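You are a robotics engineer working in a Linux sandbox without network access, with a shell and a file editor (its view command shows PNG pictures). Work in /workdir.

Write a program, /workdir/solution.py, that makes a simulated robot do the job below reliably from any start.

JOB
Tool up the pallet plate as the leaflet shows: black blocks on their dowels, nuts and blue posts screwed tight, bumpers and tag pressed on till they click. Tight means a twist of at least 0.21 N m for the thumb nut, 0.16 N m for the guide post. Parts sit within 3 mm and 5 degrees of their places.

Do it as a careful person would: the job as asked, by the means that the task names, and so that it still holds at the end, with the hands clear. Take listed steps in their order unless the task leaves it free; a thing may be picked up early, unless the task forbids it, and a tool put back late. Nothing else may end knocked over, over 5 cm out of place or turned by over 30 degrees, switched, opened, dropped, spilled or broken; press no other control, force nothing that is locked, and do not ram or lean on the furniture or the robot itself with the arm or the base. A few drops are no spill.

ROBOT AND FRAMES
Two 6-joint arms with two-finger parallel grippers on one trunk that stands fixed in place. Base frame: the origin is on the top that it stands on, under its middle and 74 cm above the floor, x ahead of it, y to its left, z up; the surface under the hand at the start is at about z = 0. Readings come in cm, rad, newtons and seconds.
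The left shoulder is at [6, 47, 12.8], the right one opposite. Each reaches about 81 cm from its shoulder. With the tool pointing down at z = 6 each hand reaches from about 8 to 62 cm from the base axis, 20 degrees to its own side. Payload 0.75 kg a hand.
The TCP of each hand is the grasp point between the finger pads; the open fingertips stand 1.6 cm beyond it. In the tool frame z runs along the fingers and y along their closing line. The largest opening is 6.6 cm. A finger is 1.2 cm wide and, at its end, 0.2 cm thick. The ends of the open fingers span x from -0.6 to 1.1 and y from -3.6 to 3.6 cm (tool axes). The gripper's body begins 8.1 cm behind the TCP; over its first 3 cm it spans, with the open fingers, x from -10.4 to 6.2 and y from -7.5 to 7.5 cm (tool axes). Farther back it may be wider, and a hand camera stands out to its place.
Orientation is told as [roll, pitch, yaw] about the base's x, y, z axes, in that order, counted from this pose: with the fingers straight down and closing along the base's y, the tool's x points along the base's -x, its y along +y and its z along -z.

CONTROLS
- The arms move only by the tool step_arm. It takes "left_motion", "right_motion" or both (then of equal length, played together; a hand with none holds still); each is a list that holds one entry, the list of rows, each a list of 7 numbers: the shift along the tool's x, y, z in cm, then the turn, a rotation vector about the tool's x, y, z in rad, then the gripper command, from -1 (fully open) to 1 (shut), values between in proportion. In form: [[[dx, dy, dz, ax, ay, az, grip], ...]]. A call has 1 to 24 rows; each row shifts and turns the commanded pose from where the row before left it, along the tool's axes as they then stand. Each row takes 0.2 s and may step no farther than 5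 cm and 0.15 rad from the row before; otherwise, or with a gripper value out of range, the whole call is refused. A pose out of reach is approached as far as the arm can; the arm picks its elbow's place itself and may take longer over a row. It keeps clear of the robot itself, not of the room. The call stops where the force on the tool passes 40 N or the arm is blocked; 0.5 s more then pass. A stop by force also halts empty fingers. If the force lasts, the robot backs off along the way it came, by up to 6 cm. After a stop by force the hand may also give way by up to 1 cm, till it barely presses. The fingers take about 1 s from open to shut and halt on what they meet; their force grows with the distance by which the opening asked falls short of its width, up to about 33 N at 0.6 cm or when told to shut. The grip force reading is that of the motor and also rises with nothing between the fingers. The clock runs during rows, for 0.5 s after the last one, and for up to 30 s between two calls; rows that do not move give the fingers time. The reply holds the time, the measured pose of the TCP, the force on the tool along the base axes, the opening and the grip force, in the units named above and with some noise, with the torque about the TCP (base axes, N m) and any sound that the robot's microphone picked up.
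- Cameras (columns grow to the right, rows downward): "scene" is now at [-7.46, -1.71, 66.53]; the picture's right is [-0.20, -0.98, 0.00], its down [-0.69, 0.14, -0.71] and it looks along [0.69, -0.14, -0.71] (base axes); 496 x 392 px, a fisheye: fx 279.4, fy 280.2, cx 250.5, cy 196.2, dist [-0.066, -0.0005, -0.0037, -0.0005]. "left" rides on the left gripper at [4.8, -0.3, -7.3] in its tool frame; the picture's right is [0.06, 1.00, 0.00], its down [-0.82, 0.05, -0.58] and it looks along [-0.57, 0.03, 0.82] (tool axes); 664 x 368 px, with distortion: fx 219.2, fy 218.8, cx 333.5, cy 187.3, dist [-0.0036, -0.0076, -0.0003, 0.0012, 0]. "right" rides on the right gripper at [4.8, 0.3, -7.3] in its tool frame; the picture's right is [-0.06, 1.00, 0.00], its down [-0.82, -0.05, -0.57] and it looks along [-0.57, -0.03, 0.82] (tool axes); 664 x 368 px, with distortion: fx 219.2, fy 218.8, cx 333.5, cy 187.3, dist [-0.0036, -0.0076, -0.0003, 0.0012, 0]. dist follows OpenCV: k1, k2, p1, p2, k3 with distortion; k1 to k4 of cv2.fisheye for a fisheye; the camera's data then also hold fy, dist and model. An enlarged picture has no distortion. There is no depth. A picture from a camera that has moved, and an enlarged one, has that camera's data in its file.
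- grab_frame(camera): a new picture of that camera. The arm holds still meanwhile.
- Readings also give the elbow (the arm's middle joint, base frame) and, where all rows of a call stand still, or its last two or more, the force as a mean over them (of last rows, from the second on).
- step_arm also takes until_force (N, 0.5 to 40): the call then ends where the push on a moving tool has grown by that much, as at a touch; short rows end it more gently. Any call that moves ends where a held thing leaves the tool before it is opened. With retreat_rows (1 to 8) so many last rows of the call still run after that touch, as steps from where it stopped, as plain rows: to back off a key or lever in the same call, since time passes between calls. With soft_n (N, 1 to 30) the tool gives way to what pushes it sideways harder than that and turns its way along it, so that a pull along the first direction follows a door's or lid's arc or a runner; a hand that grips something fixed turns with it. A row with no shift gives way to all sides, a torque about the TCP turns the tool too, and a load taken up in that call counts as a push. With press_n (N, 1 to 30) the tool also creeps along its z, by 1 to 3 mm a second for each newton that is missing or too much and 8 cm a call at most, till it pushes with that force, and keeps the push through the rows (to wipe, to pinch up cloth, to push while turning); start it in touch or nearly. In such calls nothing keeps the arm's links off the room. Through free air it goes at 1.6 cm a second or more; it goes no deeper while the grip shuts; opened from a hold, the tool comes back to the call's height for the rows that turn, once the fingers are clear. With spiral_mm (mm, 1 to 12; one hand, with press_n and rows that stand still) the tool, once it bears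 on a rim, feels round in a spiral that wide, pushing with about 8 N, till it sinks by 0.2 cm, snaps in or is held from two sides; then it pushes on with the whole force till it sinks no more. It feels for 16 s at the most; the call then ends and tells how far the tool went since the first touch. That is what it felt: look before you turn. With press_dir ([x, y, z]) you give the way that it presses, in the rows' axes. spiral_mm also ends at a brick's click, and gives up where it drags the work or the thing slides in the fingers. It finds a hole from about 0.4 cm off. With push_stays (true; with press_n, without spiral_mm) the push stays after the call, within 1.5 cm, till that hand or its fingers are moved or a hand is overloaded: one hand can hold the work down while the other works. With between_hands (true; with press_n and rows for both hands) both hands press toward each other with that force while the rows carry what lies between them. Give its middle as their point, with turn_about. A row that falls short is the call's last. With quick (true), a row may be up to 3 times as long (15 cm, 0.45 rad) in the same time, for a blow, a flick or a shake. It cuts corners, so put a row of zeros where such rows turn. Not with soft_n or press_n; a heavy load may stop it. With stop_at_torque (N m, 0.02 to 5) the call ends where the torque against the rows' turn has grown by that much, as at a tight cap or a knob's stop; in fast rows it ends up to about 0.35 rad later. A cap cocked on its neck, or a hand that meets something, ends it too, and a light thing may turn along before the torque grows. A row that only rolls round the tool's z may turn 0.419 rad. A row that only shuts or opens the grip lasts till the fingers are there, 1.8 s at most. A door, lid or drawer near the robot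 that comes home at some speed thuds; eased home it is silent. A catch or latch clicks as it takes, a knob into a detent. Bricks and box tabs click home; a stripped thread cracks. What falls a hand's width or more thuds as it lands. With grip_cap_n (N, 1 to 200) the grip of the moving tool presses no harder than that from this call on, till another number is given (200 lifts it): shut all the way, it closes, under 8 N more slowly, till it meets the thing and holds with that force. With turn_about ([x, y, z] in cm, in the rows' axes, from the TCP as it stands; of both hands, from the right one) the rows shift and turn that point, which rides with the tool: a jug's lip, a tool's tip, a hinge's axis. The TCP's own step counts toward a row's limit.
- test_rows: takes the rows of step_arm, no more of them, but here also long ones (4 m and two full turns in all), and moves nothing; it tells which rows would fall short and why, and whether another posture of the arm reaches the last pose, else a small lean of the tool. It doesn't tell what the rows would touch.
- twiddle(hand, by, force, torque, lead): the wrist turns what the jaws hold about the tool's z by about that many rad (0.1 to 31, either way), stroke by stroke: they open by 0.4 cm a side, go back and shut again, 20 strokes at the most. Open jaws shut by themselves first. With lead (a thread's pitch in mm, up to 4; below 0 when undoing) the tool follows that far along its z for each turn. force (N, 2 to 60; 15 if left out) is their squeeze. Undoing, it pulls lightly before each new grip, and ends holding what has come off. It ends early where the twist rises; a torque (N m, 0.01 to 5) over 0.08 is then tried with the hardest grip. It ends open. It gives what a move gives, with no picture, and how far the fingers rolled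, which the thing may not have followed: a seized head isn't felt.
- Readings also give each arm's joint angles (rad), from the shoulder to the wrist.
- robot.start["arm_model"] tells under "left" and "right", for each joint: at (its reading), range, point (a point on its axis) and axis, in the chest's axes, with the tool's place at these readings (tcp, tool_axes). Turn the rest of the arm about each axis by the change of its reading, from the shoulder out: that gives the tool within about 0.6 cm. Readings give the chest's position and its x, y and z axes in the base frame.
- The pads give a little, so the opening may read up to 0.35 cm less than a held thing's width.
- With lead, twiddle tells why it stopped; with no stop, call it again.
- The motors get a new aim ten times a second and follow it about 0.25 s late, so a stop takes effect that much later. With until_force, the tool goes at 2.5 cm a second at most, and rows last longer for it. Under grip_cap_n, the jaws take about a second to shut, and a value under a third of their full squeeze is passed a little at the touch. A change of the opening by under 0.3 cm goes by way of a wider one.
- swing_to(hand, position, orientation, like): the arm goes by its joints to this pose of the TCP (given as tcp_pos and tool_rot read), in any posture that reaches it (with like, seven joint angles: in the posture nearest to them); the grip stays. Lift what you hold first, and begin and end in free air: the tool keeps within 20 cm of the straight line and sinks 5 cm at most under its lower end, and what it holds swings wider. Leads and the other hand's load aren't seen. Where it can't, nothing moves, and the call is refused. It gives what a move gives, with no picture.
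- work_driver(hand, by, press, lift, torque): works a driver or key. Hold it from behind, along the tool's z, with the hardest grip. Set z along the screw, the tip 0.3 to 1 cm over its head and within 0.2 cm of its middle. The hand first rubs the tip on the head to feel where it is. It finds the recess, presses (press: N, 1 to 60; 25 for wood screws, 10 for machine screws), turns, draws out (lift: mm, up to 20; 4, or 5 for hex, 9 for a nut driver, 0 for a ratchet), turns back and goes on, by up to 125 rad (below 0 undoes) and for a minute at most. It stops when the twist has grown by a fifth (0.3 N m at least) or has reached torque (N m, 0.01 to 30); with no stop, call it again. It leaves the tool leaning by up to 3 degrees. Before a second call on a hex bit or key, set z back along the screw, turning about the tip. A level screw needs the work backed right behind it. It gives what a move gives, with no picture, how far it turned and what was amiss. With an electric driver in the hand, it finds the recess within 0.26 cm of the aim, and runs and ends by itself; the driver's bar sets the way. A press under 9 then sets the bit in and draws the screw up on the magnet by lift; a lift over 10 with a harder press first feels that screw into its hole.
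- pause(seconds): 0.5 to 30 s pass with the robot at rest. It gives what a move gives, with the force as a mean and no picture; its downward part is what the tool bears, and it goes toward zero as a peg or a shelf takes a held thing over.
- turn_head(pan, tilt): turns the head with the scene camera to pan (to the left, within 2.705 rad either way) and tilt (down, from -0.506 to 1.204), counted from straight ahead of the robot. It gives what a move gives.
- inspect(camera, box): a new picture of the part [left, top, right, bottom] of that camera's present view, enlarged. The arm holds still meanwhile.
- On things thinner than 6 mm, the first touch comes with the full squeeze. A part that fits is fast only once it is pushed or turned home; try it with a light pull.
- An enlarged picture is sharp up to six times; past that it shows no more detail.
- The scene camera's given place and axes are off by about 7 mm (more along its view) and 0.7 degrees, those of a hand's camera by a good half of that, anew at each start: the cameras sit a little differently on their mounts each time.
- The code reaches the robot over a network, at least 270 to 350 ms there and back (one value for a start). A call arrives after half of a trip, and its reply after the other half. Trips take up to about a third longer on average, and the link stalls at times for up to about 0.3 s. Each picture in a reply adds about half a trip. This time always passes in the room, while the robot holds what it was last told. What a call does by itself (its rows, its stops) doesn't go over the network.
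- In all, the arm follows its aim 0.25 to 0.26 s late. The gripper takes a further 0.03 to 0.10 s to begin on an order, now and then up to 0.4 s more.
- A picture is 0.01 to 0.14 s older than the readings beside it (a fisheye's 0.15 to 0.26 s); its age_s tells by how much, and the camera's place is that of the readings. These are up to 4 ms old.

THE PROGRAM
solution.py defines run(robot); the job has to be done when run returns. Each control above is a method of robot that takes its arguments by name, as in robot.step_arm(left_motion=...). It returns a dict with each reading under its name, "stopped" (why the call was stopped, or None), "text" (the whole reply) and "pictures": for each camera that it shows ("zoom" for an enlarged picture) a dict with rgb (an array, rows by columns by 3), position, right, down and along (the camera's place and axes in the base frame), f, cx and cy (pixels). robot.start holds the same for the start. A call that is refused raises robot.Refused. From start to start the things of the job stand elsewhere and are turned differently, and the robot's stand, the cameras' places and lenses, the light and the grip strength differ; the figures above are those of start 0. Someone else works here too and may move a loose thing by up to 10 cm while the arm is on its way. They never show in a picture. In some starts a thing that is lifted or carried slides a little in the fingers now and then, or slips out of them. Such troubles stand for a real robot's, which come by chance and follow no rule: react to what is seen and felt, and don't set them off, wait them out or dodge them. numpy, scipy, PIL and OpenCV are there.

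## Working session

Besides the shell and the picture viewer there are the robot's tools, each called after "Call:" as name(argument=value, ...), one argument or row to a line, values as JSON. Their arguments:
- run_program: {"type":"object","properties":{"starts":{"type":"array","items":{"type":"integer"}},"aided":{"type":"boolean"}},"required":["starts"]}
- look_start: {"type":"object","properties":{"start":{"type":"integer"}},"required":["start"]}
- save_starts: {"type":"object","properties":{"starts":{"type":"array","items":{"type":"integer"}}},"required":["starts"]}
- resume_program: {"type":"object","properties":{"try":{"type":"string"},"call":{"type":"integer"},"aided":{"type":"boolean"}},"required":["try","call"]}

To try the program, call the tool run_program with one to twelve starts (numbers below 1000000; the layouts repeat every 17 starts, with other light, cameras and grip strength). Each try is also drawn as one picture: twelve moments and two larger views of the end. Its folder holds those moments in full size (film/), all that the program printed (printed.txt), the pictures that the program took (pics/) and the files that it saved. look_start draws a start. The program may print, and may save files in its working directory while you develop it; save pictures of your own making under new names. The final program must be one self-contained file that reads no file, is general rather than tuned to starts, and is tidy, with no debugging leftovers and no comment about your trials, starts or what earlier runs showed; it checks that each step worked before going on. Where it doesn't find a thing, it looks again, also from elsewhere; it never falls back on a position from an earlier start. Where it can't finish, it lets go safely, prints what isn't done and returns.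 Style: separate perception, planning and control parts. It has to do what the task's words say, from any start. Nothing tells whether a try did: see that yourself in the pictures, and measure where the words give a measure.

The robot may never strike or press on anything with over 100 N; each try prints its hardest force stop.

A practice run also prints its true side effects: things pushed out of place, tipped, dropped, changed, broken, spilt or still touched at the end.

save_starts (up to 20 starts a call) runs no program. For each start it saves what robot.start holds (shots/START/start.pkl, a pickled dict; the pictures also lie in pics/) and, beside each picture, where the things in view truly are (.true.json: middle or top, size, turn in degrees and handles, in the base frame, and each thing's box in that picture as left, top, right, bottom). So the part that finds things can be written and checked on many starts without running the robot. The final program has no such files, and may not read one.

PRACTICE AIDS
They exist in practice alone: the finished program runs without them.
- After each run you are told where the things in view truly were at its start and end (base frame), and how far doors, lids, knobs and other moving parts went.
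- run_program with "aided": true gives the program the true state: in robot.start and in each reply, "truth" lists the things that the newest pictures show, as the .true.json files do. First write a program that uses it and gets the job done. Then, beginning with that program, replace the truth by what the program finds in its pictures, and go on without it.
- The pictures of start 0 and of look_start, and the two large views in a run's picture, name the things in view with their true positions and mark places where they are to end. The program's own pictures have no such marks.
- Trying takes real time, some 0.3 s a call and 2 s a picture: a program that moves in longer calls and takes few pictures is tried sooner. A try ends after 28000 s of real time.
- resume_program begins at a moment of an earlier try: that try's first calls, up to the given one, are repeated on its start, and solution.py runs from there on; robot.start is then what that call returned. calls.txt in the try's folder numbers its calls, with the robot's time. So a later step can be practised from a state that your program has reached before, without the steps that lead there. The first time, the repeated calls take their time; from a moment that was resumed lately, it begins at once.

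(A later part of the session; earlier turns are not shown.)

```bash
cd /workdir; ls dev dev/src runs; wc -l dev/src/*; cat dev/src/00_head.py dev/src/10_geometry.py dev/src/20_shapes.py
```

```text
dev:
ba.py
ba0.pkl
ba1.pkl
ba2.py
build.py
cal0.pkl
cal0.py
cal1.py
cal2.py
e1.py
harness.py
lib.py
mk.sh
mont.py
par.pkl
parts.py
scale.py
src
t.py
util.py

dev/src:
00_head.py
10_geometry.py
20_shapes.py
30_edges.py
50_kin.py
52_calib.py
70_arm.py
80_job.py

runs:
002_start1
003_start0
004_start0
005_start0
005_start1
005_start3
005_start5
006_start1
007_start1
   14 dev/src/00_head.py
  196 dev/src/10_geometry.py
   87 dev/src/20_shapes.py
  238 dev/src/30_edges.py
   56 dev/src/50_kin.py
   54 dev/src/52_calib.py
  145 dev/src/70_arm.py
   43 dev/src/80_job.py
  833 total
"""Tools up the pallet plate as its leaflet shows.

Lengths are in cm and angles in rad; a pose is a 4 x 4 matrix. The file has five parts:
geometry, the shapes of the things, perception, planning and control, and the job on top of them.
"""
import itertools
from dataclasses import dataclass, field

import cv2
import numpy as np
from scipy.optimize import least_squares
from scipy.spatial.transform import Rotation

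cv2.setNumThreads(1)


# ======================================================================================
# Geometry
# ======================================================================================

TOOL_DOWN = np.diag([-1.0, 1.0, -1.0, 1.0])


def pose_of(position=(0, 0, 0), turn=(0, 0, 0)):
    """The pose with this origin and rotation vector."""
    pose = np.eye(4)
    pose[:3, :3] = cv2.Rodrigues(np.asarray(turn, float))[0]
    pose[:3, 3] = position
    return pose


def upright(x, y, z=0.0, yaw=0.0):
    return pose_of((x, y, z), (0, 0, yaw))


def inverse(pose):
    out = np.eye(4)
    out[:3, :3] = pose[:3, :3].T
    out[:3, 3] = -pose[:3, :3].T @ pose[:3, 3]
    return out


def apply(pose, points):
    return np.asarray(points, float) @ pose[:3, :3].T + pose[:3, 3]


def twist_of(pose):
    """Origin and rotation vector of a pose, as six numbers."""
    return np.r_[pose[:3, 3], Rotation.from_matrix(pose[:3, :3]).as_rotvec()]


def from_twist(twist):
    return pose_of(twist[:3], twist[3:])


def shifted(pose, shift):
    """The pose moved along the axes of the frame that it is given in."""
    return pose_of(shift) @ pose


def raised(pose, height):
    return shifted(pose, (0, 0, height))


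def yaw_of(pose):
    return np.arctan2(pose[1, 0], pose[0, 0])


def tilt_of(pose):
    return np.arccos(np.clip(pose[2, 2], -1, 1))


def wrap(angle, period=2 * np.pi):
    return (angle + period / 2) % period - period / 2


def unit(vectors):
    return vectors / np.maximum(np.linalg.norm(vectors, axis=-1, keepdims=True), 1e-9)


class Solid:
    """A convex body: a rectangle (half sides `core`) widened by the radius that `profile` gives
    for each height. With no core it is a body of revolution. Its contour always shows as an edge;
    `creases` numbers the profile's points whose rings show inside the contour too."""

    def __init__(self, profile, core=(0.0, 0.0), at=(0.0, 0.0), creases=()):
        self.profile = np.array(profile, float)
        self.core = np.array(core, float)
        self.at = np.array(at, float)
        self.creases = creases
        radius, height = self.profile.T
        slopes = unit(np.c_[np.diff(height), -np.diff(radius)])
        self.faces = np.vstack([[0, -1], slopes, [0, 1]])
        self.middle = np.r_[self.at, (height[0] + height[-1]) / 2]
        self.reach = np.hypot(np.hypot(*self.core) + radius.max(), (height[-1] - height[0]) / 2)
        angles = np.arange(16) * np.pi / 8
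        ways = np.c_[np.cos(angles), np.sin(angles)]
        planes = [[0, 0, -1, -height[0]], [0, 0, 1, height[-1]]]
        for (r, z), (out, up) in zip(self.profile, slopes):
            offset = out * (np.abs(ways) @ self.core + ways @ self.at + r) + up * z
            planes += np.c_[out * ways, np.full(16, up), offset].tolist()
        self.planes = np.array(planes)

    def ring(self, radius, spacing):
        """Points around the body at one radius, with their outward directions."""
        count = int(np.clip(np.pi * radius / 2 / spacing, 2, 12))
        points, ways = [], []
        for quarter in range(4):
            angles = (quarter + (np.arange(count) + 0.5) / count) * np.pi / 2
            way = np.c_[np.cos(angles), np.sin(angles)]
            points.append(np.sign(way) * self.core + radius * way)
            ways.append(way)
            out = np.round([np.cos(quarter * np.pi / 2), np.sin(quarter * np.pi / 2)])
            side = np.array([-out[1], out[0]])
            half = np.abs(side) @ self.core
            steps = min(int(2 * half / spacing), 40)
            along = ((np.arange(steps) + 0.5) / max(steps, 1) * 2 - 1) * half
            points.append(out * (self.core + radius) + along[:, None] * side)
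            ways.append(np.tile(out, (steps, 1)))
        return np.vstack(points) + self.at, np.vstack(ways)

    def outline(self, eye, spacing):
        """Points on the edges that an eye sees, with the edges' directions."""
        points, tangents = [], []
        for index, (radius, height) in enumerate(self.profile):
            flat, ways = self.ring(radius, spacing)
            ring = np.c_[flat, np.full(len(flat), height)]
            sight = eye - ring
            level = np.sum(sight[:, :2] * ways, axis=1)
            facing = [out * level + up * sight[:, 2] > 0 for out, up in self.faces[index:index + 2]]
            seen = facing[0] | facing[1] if index in self.creases else facing[0] ^ facing[1]
            points.append(ring[seen])
            tangents.append(np.c_[-ways[:, 1], ways[:, 0], np.zeros(len(ways))][seen])
        angles = np.linspace(0, 2 * np.pi, 181) + 0.01
        ways = np.c_[np.cos(angles), np.sin(angles)]
        corners = np.sign(ways) * self.core + self.at
        for low, high, (out, up) in zip(self.profile, self.profile[1:], self.faces[1:]):
            steps = min(int(np.hypot(*(high - low)) / spacing), 30)
            facing = out * (np.sum((eye[:2] - corners) * ways, axis=1) - low[0]) + up * (eye[2] - low[1])
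            for k in np.flatnonzero(facing[1:] * facing[:-1] < 0) if steps else ():
                start, end = (np.r_[corners[k] + r * ways[k], z] for r, z in (low, high))
                points.append(start + ((np.arange(steps) + 0.5) / steps)[:, None] * (end - start))
                tangents.append(np.tile(unit(end - start), (steps, 1)))
        return np.vstack(points), np.vstack(tangents)

    def hides(self, eye, points, margin):
        """Which points lie behind the body, grown by the margin."""
        hidden = np.zeros(len(points), bool)
        rays = points - eye
        share = np.clip(rays @ (self.middle - eye) / np.sum(rays * rays, axis=1), 0, 1)
        near = np.linalg.norm(eye + share[:, None] * rays - self.middle, axis=1) < self.reach + margin + 0.1
        if near.any():
            room = self.planes[:, 3] + margin - self.planes[:, :3] @ eye
            rate = rays[near] @ self.planes[:, :3].T
            limit = room / np.where(np.abs(rate) < 1e-9, 1e-9, rate)
            enter = np.where(rate < 0, limit, 0).max(axis=1)
            leave = np.where(rate >= 0, limit, 1).min(axis=1)
            hidden[near] = enter < np.minimum(leave, 1)
        return hidden

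    def distance(self, points):
        """About how far points lie outside the body."""
        flat = np.maximum(np.abs(points[:, :2] - self.at) - self.core, 0)
        side = np.linalg.norm(flat, axis=1) - self.profile[:, 0].max()
        end = np.abs(points[:, 2] - self.middle[2]) - (self.profile[-1, 1] - self.middle[2])
        return np.hypot(np.maximum(side, 0), np.maximum(end, 0)) + np.minimum(np.maximum(side, end), 0)

    def corners(self):
        rings = [np.c_[flat, np.full(len(flat), z)]
                 for r, z in self.profile for flat in [self.ring(r, max(r / 3, self.core.max() / 2))[0]]]
        return np.vstack(rings)


class Shape:
    """Convex solids, and flat marks on top of them such as the rims of holes."""

    def __init__(self, solids, marks=()):
        self.solids = list(solids)
        self.marks = list(marks)
        self.hull = np.vstack([solid.corners() for solid in self.solids])
        self.height = self.hull[:, 2].max()
        self.radius = np.linalg.norm(self.hull[:, :2], axis=1).max()

    def outline(self, eye, focal, pixels):
        """Visible edge points about so many pixels apart, their directions, and their owners."""
        points, tangents, owners = [], [], []
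        for index, piece in enumerate(self.solids + self.marks):
            spacing = pixels * np.linalg.norm(eye - piece.middle) / focal
            if index >= len(self.solids) and eye[2] < piece.middle[2]:
                continue
            piece_points, piece_tangents = piece.outline(eye, spacing)
            points.append(piece_points)
            tangents.append(piece_tangents)
            owners.append(np.full(len(piece_points), index))
        points, tangents, owners = np.vstack(points), np.vstack(tangents), np.concatenate(owners)
        seen = np.ones(len(points), bool)
        for index, solid in enumerate(self.solids):
            seen &= (owners == index) | ~solid.hides(eye, points, -0.02)
        return points[seen], tangents[seen], owners[seen]

    def hides(self, eye, points, margin):
        return np.any([solid.hides(eye, points, margin) for solid in self.solids], axis=0)

    def distance(self, points):
        return np.min([solid.distance(points) for solid in self.solids], axis=0)


def mark(x, y, z, radius, core=(0, 0)):
    """A flat outline on a top face."""
    return Solid([(radius, z - 1e-3), (radius, z)], core, (x, y))


# ======================================================================================
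# The things of the job. A part's origin is the middle of its foot; the plate's is the middle of
# its top face, with its label toward -x.
# ======================================================================================

def box(length, width, height, rounding, **more):
    return Solid([(rounding, 0), (rounding, height)], (length / 2 - rounding, width / 2 - rounding), **more)


def capped(radius, height, bevel_width, bevel_height):
    profile = [(radius, 0), (radius, height - bevel_height), (radius - bevel_width, height)]
    return Shape([Solid(profile, creases=[1, 2])])


def peg(x, y, radius, height, tip, taper):
    return Solid([(radius, 0), (radius, height - taper), (tip, height)], at=(x, y))


def stud(x, y, height):
    return Solid([(0.4, 0), (0.4, height - 0.08), (0.32, height)], at=(x, y), creases=[2])


def nest_bar(length, dowel_hole, pin_hole):
    holes = [mark(0, 0, 2.2, 0.46), mark(dowel_hole, 0, 2.2, 0.33), mark(-pin_hole, 0, 2.2, 0.43)]
    return Shape([box(length, 4.4, 2.2, 0.5, creases=[1])], holes)


PLATE_TOP = 1.2
CORNERS = [(x, y) for y in (17.51, -17.51) for x in (8.45, -8.45)]
TAG_PEG = (-7.945, 0.26)
LONG_STUD, SHORT_STUD = (0, 12.27), (0, 4.8)
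POST_STUDS = [(3.32, -3.56), (-3.32, -3.56)]
LOW_BLOCKS = [(7.636, -10.595), (-7.636, -10.595)]
TALL_BLOCK = (0, -12.6)

PLATE = Shape(
    [peg(x, y, 0.4, 1.18, 0.28, 0.34) for x, y in CORNERS]
    + [peg(*TAG_PEG, 0.4, 0.69, 0.28, 0.29), stud(*LONG_STUD, 3.46), stud(*SHORT_STUD, 3.46)]
    + [peg(5.05, 12.27, 0.305, 1.39, 0.2, 0.25), peg(-4.02, 4.8, 0.305, 1.39, 0.2, 0.25)]
    + [stud(x, y, 1.35) for x, y in POST_STUDS]
    + [peg(x, y + side * 1.305, 0.305, 1.02, 0.2, 0.24) for x, y in LOW_BLOCKS for side in (1, -1)]
    + [peg(side * 1.91, TALL_BLOCK[1], 0.305, 1.02, 0.2, 0.24) for side in (1, -1)],
    [mark(0, 17.35, 0.05, 0.51), mark(0, -17.35, 0.05, 0.51), mark(-8.965, 10.035, 0.01, 0.02, (0.695, 3.515))])

SHAPES = {
    "tag": capped(1.5, 1.2, 0.15, 0.15),
    "bumper": capped(1.0, 2.0, 0.3, 0.38),
    "long bar": nest_bar(14.8, 5.05, 5.55),
    "short bar": nest_bar(11.6, 4.02, 4.4),
    "nut": Shape([Solid([(1.38, 0.45), (1.38, 1.42), (1.3, 1.5)], creases=[2])], [mark(0, 0, 1.5, 0.47)]),
    "pin": Shape([Solid([(0.3, 0), (0.4, 0.2), (0.4, 1.4)]), Solid([(0.75, 1.4), (0.75, 2.4), (0.65, 2.5)]),
                  Solid([(0.4, 2.5), (0.4, 3.76), (0.19, 4.4)])]),
    "low block": Shape([box(4.8, 2.4, 3.6, 0.3)], [mark(side * 1.31, 0, 3.6, 0.33) for side in (1, -1)]),
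    "tall block": Shape([Solid([(0.33, 0), (0.33, 9.46), (0.19, 9.6)], (3.27, 1.47))]),
    "post": capped(1.5, 13.7, 0.2, 0.2),
}


class Fingers:
    """The two fingers at an opening, in the tool's frame."""

    FRONT, REAR, BACK = (0.87, 0.02, 1.6), (-0.12, 0.02, 1.6), (0.87, 0.2, 1.6)
    BACK_UP, REAR_UP = (1.415, 1.25, -1.0), (-0.825, 0.15, -1.0)
    WEDGE = [FRONT, REAR, BACK, (-0.13, 0.19, 1.6), (2.1, 2.4, -3.5), (-2.4, 0.4, -5.8), (-2.4, 2.6, -5.8),
             (2.0, 0.3, -5.8), (2.1, 2.6, -5.8)]
    KNUCKLE = [(x, y, z) for x, z in ((2.1, -3.6), (2.85, -4.6), (2.6, -5.8), (2.2, -7.1), (-2.2, -6.0))
               for y in (0.5, 2.7)]

    def __init__(self, opening):
        self.opening = opening

    def sides(self, points):
        return [(np.array(points) + (0, self.opening / 2, 0)) * (1, side, 1) for side in (1, -1)]

    def outline(self, eye, focal, pixels):
        """The edges of the tips that stand out against the background for the hand's camera."""
        points, tangents = [], []
        for line in ((self.FRONT, self.REAR), (self.BACK, self.BACK_UP), (self.REAR, self.REAR_UP)):
            for start, end in self.sides(line):
                points.append(start + np.linspace(0.08, 0.92, 25)[:, None] * (end - start))
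                tangents.append(np.tile(unit(end - start), (25, 1)))
        return np.vstack(points), np.vstack(tangents), np.zeros(150, int)

    def pieces(self):
        return self.sides(self.WEDGE) + self.sides(self.KNUCKLE)
```

```bash
cd /workdir; cat dev/src/30_edges.py dev/src/50_kin.py dev/src/52_calib.py
```

```text
# ======================================================================================
# Perception: pictures, and shapes fitted to their edges
# ======================================================================================

class View:
    """An undistorted picture. `read` is its camera's pose as told, `pose` as believed."""

    def __init__(self, picture):
        self.rgb = picture["rgb"]
        self.focal = picture["f"]
        self.centre = np.array([picture["cx"], picture["cy"]], float)
        self.read = np.eye(4)
        axes = np.c_[picture["right"], picture["down"], picture["along"]]
        self.read[:3, :3] = Rotation.from_matrix(axes).as_matrix()
        self.read[:3, 3] = picture["position"]
        self.pose = self.read.copy()
        self.size = np.array(self.rgb.shape[1::-1])
        self.blind = np.zeros(self.rgb.shape[:2], np.uint8)
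        self._slopes = self._streaks = None

    @property
    def eye(self):
        return self.pose[:3, 3]

    @property
    def slopes(self):
        """The colours' slopes along columns and rows, with the dark tones stretched."""
        if self._slopes is None:
            image = cv2.GaussianBlur(np.sqrt(self.rgb.astype(np.float32) + 12) * 22, (0, 0), 0.6)
            self._slopes = [cv2.Scharr(image, -1, *order, scale=1 / 32) for order in ((1, 0), (0, 1))]
        return self._slopes

    @property
    def streaks(self):
        """For eight directions of its normal, how clearly an edge passes near each pixel."""
        if self._streaks is None:
            by_column, by_row = self.slopes
            xx, xy, yy = (np.mean(a * b, axis=2) for a, b in
                          ((by_column, by_column), (by_column, by_row), (by_row, by_row)))
            across = [np.sqrt(np.maximum(c * c * xx + 2 * c * s * xy + s * s * yy, 0))
                      for c, s in ((np.cos(a), np.sin(a)) for a in np.arange(8, dtype=np.float32) * np.pi / 8)]
            self._streaks = np.empty((8, *xx.shape), np.float32)
            for k in range(8):
                clean = np.maximum(across[k] - 1.2 * across[(k + 4) % 8], 0) ** 2
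                self._streaks[k] = cv2.GaussianBlur(clean / (clean + 3.5 ** 2), (0, 0), 0.8)
            self._streaks -= 0.7 * cv2.blur(self._streaks.mean(axis=0), (15, 15))
            self._streaks[:, self.blind > 0] = 0
        return self._streaks

    def project(self, points):
        local = apply(inverse(self.pose), points)
        return self.focal * local[..., :2] / np.maximum(local[..., 2:], 0.1) + self.centre

    def rays(self, pixels):
        flat = (np.asarray(pixels, float) - self.centre) / self.focal
        return np.concatenate([flat, np.ones_like(flat[..., :1])], axis=-1) @ self.pose[:3, :3].T

    def on_level(self, pixels, height):
        rays = self.rays(pixels)
        return self.eye + rays * (height - self.eye[2]) / np.minimum(rays[..., 2:], -1e-3)

    def sees(self, pixels, border=3):
        inside = np.all((pixels >= border) & (pixels < self.size - 1 - border), axis=-1)
        column, row = np.moveaxis(np.clip(np.round(pixels), 0, self.size - 1).astype(int), -1, 0)
        return inside & (self.blind[row, column] == 0)


def sample(image, pixels):
    """The image's values at a two-dimensional array of places."""
    return cv2.remap(image, pixels.astype(np.float32), None, cv2.INTER_LINEAR, borderMode=cv2.BORDER_REPLICATE)


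class Edges:
    """A shape's visible outline in a view, with the picture's edges that lie near each point of it."""

    SPACING = 2.5
    FAINT = 2.5

    def __init__(self, view, shape, pose, others, reach):
        self.view = view
        points, tangents, owners = shape.outline(apply(inverse(pose), view.eye), view.focal, self.SPACING)
        world = apply(pose, points)
        pixels = view.project(world)
        seen = view.sees(pixels)
        for other, other_pose in others:
            if seen.any():
                back = inverse(other_pose)
                seen[seen] = ~other.hides(apply(back, view.eye), apply(back, world[seen]), 0.03)
        self.points, self.owners, self.pixels = points[seen], owners[seen], pixels[seen]
        along = unit(view.project(apply(pose, self.points + 0.01 * tangents[seen])) - self.pixels)
        self.normals = np.c_[-along[:, 1], along[:, 0]]
        steps = np.arange(-reach - 1, reach + 2.0)
        self.offsets = np.zeros((len(self.points), len(steps) - 2))
        self.strengths = np.zeros_like(self.offsets)
        if len(self.points):
            self._search(steps, along)

    def _search(self, steps, along):
        places = self.pixels[:, None] + steps[:, None] * self.normals[:, None]
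        by_column, by_row = (sample(slope, places) for slope in self.view.slopes)
        across, aside = (np.linalg.norm(by_column * way[:, None, :1] + by_row * way[:, None, 1:], axis=2) / 3 ** 0.5
                         for way in (self.normals, along))
        before, here, after = across[:, :-2], across[:, 1:-1], across[:, 2:]
        peak = (here > before) & (here >= after) & self.view.sees(places[:, 1:-1], 0)
        self.offsets = steps[1:-1] + 0.5 * (before - after) / np.minimum(before - 2 * here + after, -1e-6)
        clean = np.maximum(here - 1.2 * aside[:, 1:-1], 0)
        self.strengths = peak * clean ** 2 / (clean ** 2 + self.FAINT ** 2)

    def match(self, pose, blur):
        """For each point, with the shape at this pose: how far the edge lies off it, and how surely."""
        moved = np.sum((self.view.project(apply(pose, self.points)) - self.pixels) * self.normals, axis=1)
        gaps = np.clip(self.offsets - moved[:, None], -99, 99)
        weights = self.strengths * np.exp(-0.5 * (gaps / blur) ** 2)
        total = weights.sum(axis=1)
        return np.sum(weights * gaps, axis=1) / np.maximum(total, 1e-9), total / (total + 0.3), weights.max(axis=1)

    def rates(self, pose, pivot):
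        """How the points move along their normals with a twist of the shape about the pivot."""
        world = apply(pose, self.points)
        local = apply(inverse(self.view.pose), world)
        depth = np.maximum(local[:, 2:], 0.1)
        push = np.c_[self.normals, -np.sum(self.normals * local[:, :2] / depth, axis=1)] * self.view.focal / depth
        push = push @ self.view.pose[:3, :3].T @ pivot[:3, :3]
        return np.c_[push, np.cross(apply(inverse(pivot), world), push)]


@dataclass
class Fit:
    pose: np.ndarray
    score: float
    count: int
    information: np.ndarray
    edges: list = field(repr=False)


def fit_shape(views, shape, pose, spread, pivot=None, others=(), reach=6):
    """Moves a shape from `pose` onto the edges of the views. `spread` tells how far it is expected
    to move along and about the pivot's axes, `reach` how many pixels off it may be."""
    pivot = pose if pivot is None else pivot
    local = inverse(pivot) @ pose
    prior = np.diag(1 / np.square(spread))
    twist = np.zeros(6)
    information = np.zeros((6, 6))
    while True:
        edges = [Edges(view, shape, pose, others, int(reach) + 1) for view in views]
        for blur in np.geomspace(max(reach / 2, 0.9), max(reach / 5, 0.7), 6):
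            information, pull = np.zeros((6, 6)), np.zeros(6)
            for edge in edges:
                gaps, sureness, _ = edge.match(pose, blur)
                rates = edge.rates(pose, pivot @ from_twist(twist))
                weighted = rates.T * sureness / (2 * blur) ** 2
                information += weighted @ rates
                pull += weighted @ gaps
            step = np.linalg.solve(information + prior, pull - prior @ twist)
            twist = twist_of(from_twist(twist) @ from_twist(step))
            pose = pivot @ from_twist(twist) @ local
        if reach <= 2:
            break
        reach = max(reach / 2, 2)
    agreement = np.concatenate([edge.match(pose, 0.8)[2] for edge in edges])
    return Fit(pose, agreement.mean() if len(agreement) else 0.0, len(agreement), information, edges)


def slide(view, pixels, normals, reach):
    """How well an outline lies on the view's edges for each shift of up to `reach` pixels."""
    total = np.zeros((2 * reach + 1, 2 * reach + 1), np.float32)
    directions = np.round(np.arctan2(normals[:, 1], normals[:, 0]) * 8 / np.pi).astype(int) % 8
    width, height = view.size
    for (column, row), direction in zip(np.round(pixels).astype(int) - reach, directions):
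        left, top = max(column, 0), max(row, 0)
        right, bottom = min(column + len(total), width), min(row + len(total), height)
        if left < right and top < bottom:
            total[top - row:bottom - row, left - column:right - column] += \
                view.streaks[direction, top:bottom, left:right]
    return total / max(len(pixels), 1)


def summits(scores, count, apart=7):
    """The highest local maxima of a map made by `slide`: their shifts and scores."""
    rows, columns = np.nonzero(scores == cv2.dilate(scores, np.ones((apart, apart))))
    best = np.argsort(-scores[rows, columns])[:count]
    return np.c_[columns, rows][best] - len(scores) // 2, scores[rows, columns][best]


def trace(view, shape, pose):
    """A shape's outline in a view, inside the picture or not: pixels, normals and owners."""
    points, tangents, owners = shape.outline(apply(inverse(pose), view.eye), view.focal, 3)
    pixels = view.project(apply(pose, points))
    along = unit(view.project(apply(pose, points + 0.01 * tangents)) - pixels)
    return pixels, np.c_[-along[:, 1], along[:, 0]], owners


def match_pattern(view, shape, pose, spread, pivot, reach):
    """Poses, best first, at which a shape's many small pieces all lie on something like them."""
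    pixels, normals, owners = trace(view, shape, pose)
    pieces = shape.solids + shape.marks
    middles, maps = [], []
    for index in np.unique(owners):
        middle = apply(pose, pieces[index].middle)
        place = view.project(middle)
        if pieces[index].reach < 3 and np.all(np.abs(place - view.size / 2) < view.size / 2 + reach / 2):
            middles.append(middle)
            maps.append(slide(view, pixels[owners == index], normals[owners == index], reach))
    if len(maps) < 3:
        return []
    middles = np.array(middles)
    places = view.project(middles)

    def moved(twist):
        return view.project(apply(pivot @ from_twist(twist) @ inverse(pivot), middles)) - places

    def rates_at(twist):
        return np.stack([(moved(twist + step) - moved(twist)) / 1e-3 for step in 1e-3 * np.eye(6)], axis=2) * spread

    rates = rates_at(np.zeros(6))
    peaks = [summits(scores, 5) for scores in maps]
    owner = np.concatenate([np.full(len(shifts), k) for k, (shifts, _) in enumerate(peaks)])
    shifts, heights = (np.concatenate(column) for column in zip(*peaks))
    first, second = np.nonzero(owner[:, None] < owner)
    design = np.concatenate([rates[owner[first]], rates[owner[second]]], axis=1)
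    gram = design @ design.transpose(0, 2, 1) + 4 * np.eye(4)
    guesses = (design.transpose(0, 2, 1) @ np.linalg.solve(gram, np.c_[shifts[first], shifts[second]][..., None]))[..., 0]
    misses = np.linalg.norm(np.einsum("pak,gk->gpa", rates[owner], guesses) - shifts, axis=2)
    votes = np.sum(heights * np.exp(-0.5 * (misses / 4) ** 2), axis=1) - 0.02 * np.sum(guesses ** 2, axis=1)
    results = []
    for guess in guesses[np.argsort(-votes)[:25]]:
        for blur in (6, 4, 3, 2):
            gaps = shifts - moved(guess * spread)[owner]
            weights = np.maximum(heights, 0) * np.exp(-0.5 * np.sum(gaps ** 2, axis=1) / blur ** 2)
            design = rates_at(guess * spread)[owner]
            normal = np.einsum("p,pak,pal->kl", weights, design, design) + np.eye(6)
            guess = guess + np.linalg.solve(normal, np.einsum("p,pak,pa->k", weights, design, gaps) - guess)
        if all(np.abs(moved(guess * spread) - moved(other * spread)).max() > 4 for _, other in results):
            results.append((weights.sum() - 0.02 * guess @ guess, guess))
    results.sort(key=lambda result: -result[0])
    return [pivot @ from_twist(guess * spread) @ inverse(pivot) @ pose for _, guess in results[:3]]


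# ======================================================================================
# Planning: the arm's kinematics
# ======================================================================================

class Chain:
    """The six joints of one arm, from the model that the robot tells."""

    JOINTS = [0, 1, 3, 4, 5, 6]

    def __init__(self, model, chest):
        self.at = np.array(model["at"])[self.JOINTS]
        self.range = np.array(model["range"])[self.JOINTS]
        self.points = apply(chest, model["point"])[self.JOINTS]
        self.axes = unit(np.array(model["axis"])[self.JOINTS] @ chest[:3, :3].T)
        tool = pose_of(model["tcp"], Rotation.from_matrix(np.transpose(model["tool_axes"])).as_rotvec())
        self.tool = chest @ tool
        self.shoulder = self.points[1]

    def frames(self, joints):
        """The tool's pose, and each joint's point and axis."""
        motion = np.eye(4)
        points, axes = np.empty((6, 3)), np.empty((6, 3))
        for k, angle in enumerate(joints - self.at):
            points[k], axes[k] = apply(motion, self.points[k]), motion[:3, :3] @ self.axes[k]
            turn = pose_of(turn=self.axes[k] * angle)
            turn[:3, 3] = self.points[k] - turn[:3, :3] @ self.points[k]
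            motion = motion @ turn
        return motion @ self.tool, points, axes

    def forward(self, joints):
        return self.frames(joints)[0]

    def jacobian(self, joints):
        tool, points, axes = self.frames(joints)
        return np.c_[np.cross(axes, tool[:3, 3] - points), axes].T

    def solve(self, pose, joints):
        """The joint angles near `joints` that reach the pose, or None."""
        weights = np.array([1, 1, 1, 20, 20, 20])
        for _ in range(25):
            tool, points, axes = self.frames(joints)
            error = np.r_[pose[:3, 3] - tool[:3, 3], twist_of(pose @ inverse(tool))[3:]] * weights
            if np.abs(error).max() < 2e-3:
                return joints
            rates = np.c_[np.cross(axes, tool[:3, 3] - points), axes] * weights
            step = np.linalg.solve(rates @ rates.T + 0.05 * np.eye(6), rates @ error)
            joints = joints + step / max(1, np.abs(step).max() / 0.5)
        return None

    def leverage(self, joints):
        """Gravity's pull on shoulder and elbow, 1 at a middling reach."""
        points = self.frames(joints)[1]
        elbow, wrist = (np.linalg.norm(points[k, :2] - points[1, :2]) for k in (2, 4))
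        return np.array([(wrist + 0.6 * elbow) / 54, (wrist - elbow) / 30])


class Calibration:
    """Where an arm's tool and camera truly are, given its joint readings.

    The unknowns are six joint offsets, the camera's seat on its mount, the shift of the arm's foot
    against the frame that the plate anchors, and the flex of shoulder and elbow under gravity."""

    SPREAD = np.r_[0.015, 0.008, 0.008, 0.045, 0.025, 0.045, [0.35] * 3, [0.006] * 3,
                   0.7, 0.7, 0.15, 0.002, 0.002, 0.002, 0.012, 0.012]

    def __init__(self, chain, mount):
        self.chain = chain
        self.told_mount = mount
        self.values = np.zeros(len(self.SPREAD))
        self.sightings = []
        self.seat = None

    @property
    def mount(self):
        return self.told_mount @ from_twist(self.values[6:12])

    @property
    def foot(self):
        return from_twist(self.values[12:18])

    def offsets(self, joints):
        return self.values[:6] + np.r_[0, self.values[18:] * (self.chain.leverage(joints) - 1), 0, 0, 0]

    def tool(self, joints):
        return self.foot @ self.chain.forward(joints + self.offsets(joints))

    def joints(self, tool, near):
        """The readings at which the tool truly has this pose, or None."""
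        true = self.chain.solve(inverse(self.foot) @ tool, near + self.values[:6])
        return None if true is None else true - self.offsets(true)

    def add_sighting(self, joints, camera, information):
        """The camera was seen to have this pose at these readings."""
        floor = np.diag([0.03] * 3 + [0.0015] * 3) ** 2
        covariance = 0.5 * np.linalg.inv(information + 1e-2 * np.eye(6)) + floor
        self.sightings.append((joints, camera, np.linalg.inv(np.linalg.cholesky(covariance))))

    def refit(self):
        """Fits the unknowns and returns each sighting's misfit in standard deviations."""
        def misfits(values):
            self.values = values
            rows = [weight @ twist_of(inverse(self.tool(joints) @ self.mount) @ camera)
                    for joints, camera, weight in self.sightings]
            seat = [] if self.seat is None else (self.mount[:3, 3] - self.seat) / 0.05
            return np.r_[np.ravel(rows), seat, values / self.SPREAD]

        best = least_squares(misfits, self.values, x_scale=self.SPREAD, loss="soft_l1", f_scale=2, ftol=1e-4)
        return np.linalg.norm(misfits(best.x)[:6 * len(self.sightings)].reshape(-1, 6), axis=1)
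```

```bash
cd /workdir; cat dev/src/70_arm.py dev/src/80_job.py dev/harness.py dev/e1.py dev/mk.sh dev/util.py
```

```text
# ======================================================================================
# Control: one arm
# ======================================================================================

OPEN = 6.6


class Setback(Exception):
    """A step did not work out; it may be tried anew."""


def read_tool(reply, hand):
    turn = Rotation.from_euler("xyz", reply[hand + "_tool_rot"]).as_rotvec()
    return pose_of(reply[hand + "_tcp_pos"], turn) @ TOOL_DOWN


def zoom_box(pixels, size, least):
    """The part of a picture that holds these pixels and is at least so wide."""
    low, high = pixels.min(axis=0), pixels.max(axis=0)
    half = np.minimum(np.maximum((high - low) / 2, least / 2 * size / size[0]), size / 2)
    middle = np.clip((low + high) / 2, half, size - half)
    return [int(round(value)) for value in (*(middle - half), *(middle + half))]


class Arm:
    """Moves a tool to true poses. A joint sags and sticks short of its aim, so each aim is set
    beyond the goal by the joint's friction band and against its sag, which is learnt on the way."""

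    BAND = np.array([4.8, 9.5, 9.5, 5.0, 2.3, 8.0]) * 1e-3
    SAG = np.array([0.016, 0.010])

    def __init__(self, robot, hand):
        self.robot, self.hand = robot, hand
        start = robot.start
        chest = pose_of(start["chest position"])
        chest[:3, :3] = Rotation.from_matrix(np.transpose(start["chest axes"])).as_matrix()
        self.chain = Chain(start["arm_model"][hand], chest)
        self.lens = View(start["pictures"][hand])
        self.calibration = Calibration(self.chain, inverse(read_tool(start, hand)) @ self.lens.read)
        self.aim = None
        self.bias = np.zeros(6)
        self.grip = -1.0
        self.reply = self.joints = None
        self.note(start)

    def note(self, reply):
        self.reply = reply
        told = np.array(reply[self.hand + "_joint angles"])[Chain.JOINTS]
        solved = self.chain.solve(read_tool(reply, self.hand), told)
        self.joints = told if solved is None else solved
        return reply

    @property
    def tool(self):
        return self.calibration.tool(self.joints)

    @property
    def opening(self):
        return self.reply[self.hand + "_width"]

    def sag(self, joints):
        return self.bias + np.r_[0, self.SAG * self.chain.leverage(joints), 0, 0, 0]

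    def swing(self, joints):
        """Goes by the joints to these readings, which also tells the aim anew."""
        self.bias = np.zeros(6)
        aim = self.chain.forward(joints - self.sag(joints))
        turn = Rotation.from_matrix((aim @ TOOL_DOWN)[:3, :3]).as_euler("xyz")
        self.note(self.robot.swing_to(hand=self.hand, position=aim[:3, 3].tolist(), orientation=turn.tolist(),
                                      like=np.insert(joints, 2, 0).tolist()))
        self.aim = aim

    def send(self, aims, **options):
        """Runs one row for each aim, in as many calls as it takes, till one is stopped."""
        rows = []
        for aim in aims:
            step = twist_of(inverse(self.aim) @ aim)
            pieces = int(max(np.linalg.norm(step[:3]) / 4.9, np.linalg.norm(step[3:]) / 0.148)) + 1
            for between in [self.aim @ from_twist(step * k / pieces) for k in range(1, pieces + 1)]:
                rows.append([*twist_of(inverse(self.aim) @ between).tolist(), self.grip])
                self.aim = between
        for first in range(0, len(rows), 24):
            reply = self.note(self.robot.step_arm(**{self.hand + "_motion": [rows[first:first + 24]]}, **options))
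            if reply["stopped"]:
                self.aim = self.chain.forward(self.joints - self.sag(self.joints))
                break
        return self.reply

    def follow(self, path, rest=1, **options):
        """Moves the tool through these true poses, one to a row."""
        start = joints = self.joints
        heading = np.zeros(6)
        aims = []
        for pose in path:
            goal = self.calibration.joints(pose, joints)
            if goal is None:
                raise Setback("a pose is out of reach")
            heading = np.where(np.abs(goal - joints) > 3e-4, np.sign(goal - joints), heading)
            joints = goal
            command = goal - self.sag(goal) + self.BAND * heading
            aims.append(self.chain.forward(command))
        reply = self.send(aims + aims[-1:] * rest, **options)
        self.last = (start, joints, heading)
        return reply

    def go(self, path):
        """Follows a path through free air and learns from where the joints come to rest."""
        reply = self.follow(path)
        if reply["stopped"]:
            raise Setback("the arm was stopped: " + reply["stopped"])
        start, goal, heading = self.last
        miss = self.joints - goal
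        moved = np.abs(self.joints - start) > 1e-3
        self.bias += np.where(moved | (miss * heading < 0), np.clip(miss, -0.01, 0.01), 0) * (heading != 0)

    def line(self, goal, pace=1.5):
        """Poses from the tool's present one to the goal, at most so many cm to a row."""
        start = self.tool
        step = twist_of(inverse(start) @ goal)
        rows = int(max(np.linalg.norm(step[:3]) / pace, np.linalg.norm(step[3:]) / 0.12)) + 1
        return [start @ from_twist(step * k / rows) for k in range(1, rows + 1)]

    def miss(self, goal, point=(0, 0, 1.6)):
        return apply(self.tool, point) - apply(goal, point)

    def set_opening(self, opening, **options):
        self.grip = float(np.clip(1 - 2 * opening / OPEN, -1, 1))
        return self.send([self.aim], **options)

    def look(self, box=None, points=None, least=100):
        """An enlarged picture of this part of the hand camera's view, or of these points."""
        if box is None:
            self.lens.pose = self.tool @ self.calibration.mount
            box = zoom_box(self.lens.project(points), self.lens.size, least)
        view = View(self.robot.inspect(camera=self.hand, box=box)["pictures"]["zoom"])
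        joints = self.chain.solve(view.read @ inverse(self.calibration.told_mount), self.joints)
        self.joints = self.joints if joints is None else joints
        view.pose = self.tool @ self.calibration.mount
        for piece in Fingers(self.opening).pieces():
            outline = np.clip(view.project(apply(self.tool, piece)), -4000, 4000)
            cv2.fillConvexPoly(view.blind, cv2.convexHull(np.round(outline).astype(np.int32)), 1)
        view.blind = cv2.dilate(view.blind, np.ones((5, 5), np.uint8))
        return view


def find_plate(view, pose, spread, pivot, reach):
    fits = [fit_shape([view], PLATE, guess, spread, pivot, reach=4)
            for guess in match_pattern(view, PLATE, pose, spread, pivot, reach)]
    return max(fits, key=lambda fit: fit.score * fit.count ** 0.5, default=None)


def find_fingers(view, opening):
    """Where the hand's camera truly sits in the tool's frame, by the fingertips that it sees."""
    fingers = Fingers(opening)
    pixels, normals, _ = trace(view, fingers, np.eye(4))
    shifts, _ = summits(slide(view, pixels, normals, int(view.focal * 0.11)), 3)
    guesses = [pose_of(view.pose[:3, :3] @ np.r_[shift * 10 / view.focal, 0]) for shift in shifts]
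    spread = np.r_[[0.5] * 3, [1e-3] * 3]
    fit = max((fit_shape([view], fingers, guess, spread, reach=view.focal / 40) for guess in guesses),
              key=lambda fit: fit.score)
    return view.eye - fit.pose[:3, 3], fit.score


def tool_at(x, y, z, yaw):
    return upright(x, y, z, yaw) @ TOOL_DOWN


def calibrate(arm, plate):
    side = np.sign(arm.chain.shoulder[1])
    calibration = arm.calibration
    stations = [(-3, 9, 17, 0), (-2, 13, 17, -90), (-2, 5, 11, 50), (-1, 4, 10, -50), (-9, 17, 17, -40)]
    for number, (x, y, z, yaw) in enumerate(stations):
        goal = plate @ tool_at(x, side * y, z - PLATE_TOP, side * np.radians(yaw))
        arm.swing(calibration.joints(goal, arm.joints))
        if number == 0:
            view = arm.look([215, 85, 455, 215])
            view.pose, view.blind = calibration.mount, np.zeros_like(view.blind)
            calibration.seat, score = find_fingers(view, arm.opening)
            calibration.refit()
            print("fingers", calibration.seat, score)
        view = arm.look([60, 0, 604, 300])
        spread = np.r_[[0.9] * 3, [0.05] * 3] * (1, 0.4, 0.25, 0.2, 0.2)[number]
        fit = find_plate(view, plate, spread, view.pose, 60 if number == 0 else 25)
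        calibration.add_sighting(arm.joints, plate @ inverse(fit.pose) @ view.pose, fit.information)
        print(arm.hand, round(fit.score, 2), twist_of(inverse(view.pose) @ fit.pose @ inverse(plate) @ view.pose), calibration.refit())
    print(calibration.values)
# dev-only helpers appended for experiments
import pickle, time as _time
np.set_printoptions(precision=3, suppress=True, linewidth=200)
class Rec:
    """Logs every call."""
    def __init__(s, robot, verbose=True):
        s._r=robot; s.start=robot.start; s.Refused=robot.Refused; s.n=0; s.verbose=verbose; s.truth={}; s.f=open('calls.pkl','wb')
        s._dump(('start',{},robot.start))
    def _dump(s,x):
        name,kw,r=x
        r=dict(r); r['pictures']={k:{a:(b if a!='rgb' else cv2.imencode('.png',b)[1]) for a,b in p.items()} for k,p in r.get('pictures',{}).items()}
        pickle.dump((name,kw,r),s.f); s.f.flush()
    def __getattr__(s,name):
        def call(**kw):
            r=getattr(s._r,name)(**kw); s.n+=1; s._dump((name,kw,r)); s.last=r
            known=('t:','left_','right_','chest','head','left joints','right joints','taken')
            extra=[l for l in r['text'].split('\n') if not l.startswith(known) and 'an f, cx' not in l]
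            if s.verbose and (extra or r['stopped']): print('   [%d %s t=%s]'%(s.n,name,r.get('t')),r['stopped'] if not extra else '',' | '.join(extra))
            return r
        return call
def scene_plate(robot):
    robot.turn_head(pan=0,tilt=1.0)
    v=View(robot.inspect(camera='scene',box=[140,86,360,306])['pictures']['zoom'])
    P0=upright(30,0,1.2)
    f=find_plate(v,P0,np.array([4,4,1.5,.01,.01,.15]),P0,75)
    c=v.eye+(f.pose[:3,3]-v.eye); 
    along=v.pose[:3,2]; c=f.pose[:3,3]+along*(1.2-f.pose[2,3])/along[2]
    print('plate',f.score,twist_of(f.pose),c)
    return upright(c[0],c[1],1.2,yaw_of(f.pose))
def park(arm):
    arm.swing(arm.calibration.joints(tool_at(30,np.sign(arm.chain.shoulder[1])*52,30,0),arm.joints))
def run(robot):
    robot=Rec(robot)
    arms={h:Arm(robot,h) for h in('left','right')}
    for a in arms.values(): park(a)
    plate=scene_plate(robot)
    rng=np.random.default_rng(0)
    for a in arms.values():
        calibrate(a,plate)
        side=np.sign(a.chain.shoulder[1])
        for x,y,yaw in ((-3,12,-60),(-5,2,0),(3,8,-100)):
            g=plate@tool_at(x,side*y,9,side*np.radians(yaw))
            a.go(a.line(g,3)); print('arrive',a.miss(g)*10)
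            for k in range(3):
                a.go(a.line(g)); print('  fix',a.miss(g)*10,(a.joints-a.last[1])*1000,a.last[2])
            for k in range(3):
                g=shifted(g,np.r_[rng.normal(0,.1,2),0]); a.go(a.line(g)); print('  step',a.miss(g)*10,(a.joints-a.last[1])*1000,a.last[2])
            for k in range(2):
                v=a.look([60,0,604,300]); f=fit_shape([v],PLATE,plate,np.r_[[.2]*3,[.007]*3],v.pose,reach=4)
                p=apply(g,[0,0,6]); print('  seen',round(f.score,2),(apply(f.pose@inverse(plate),p)-p)*10)
                if k==0:
                    g=raised(g,-2.5); a.go(a.line(g,.5)); print('  down',a.miss(g)*10,(a.joints-a.last[1])*1000,a.last[2])
            robot.pause(seconds=3); a.note(robot.last); print('  wait',a.miss(g)*10)
            a.go(a.line(raised(g,5)))
        park(a)
#!/bin/bash
# usage: mk.sh experiment.py -> solution.py = lib + harness + experiment
cd /workdir; python3 dev/build.py; cat dev/lib.py dev/harness.py "$1" > solution.py; python3 -m py_compile solution.py
import pickle,numpy as np,cv2,sys,glob
sys.path.insert(0,'/workdir/dev')
from mont import mont
np.set_printoptions(precision=3,suppress=True,linewidth=170)
def bgr(p): return np.ascontiguousarray(p['rgb'][:,:,::-1])
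def load(run): return pickle.load(open(f'/workdir/runs/{run}/log.pkl','rb'))
def draw(view,shape,pose,img=None,scale=2,color=(0,255,0),others=(),crop=None):
    import lib
    if img is None: img=cv2.resize(np.ascontiguousarray(view.rgb[:,:,::-1]),None,fx=scale,fy=scale,interpolation=cv2.INTER_CUBIC)
    e=lib.Edges(view,shape,pose,others,2)
    a=e.match(pose,0.8)[2] if len(e.points) else []
    for p,s in zip(e.pixels,a):
        x,y=np.round((p+0.5)*scale-0.5).astype(int)
        c=color if s>0.3 else (0,0,255)
        if scale>=3: cv2.circle(img,(int(x),int(y)),1,c,-1)
        else: img[y,x]=c
    return img
```

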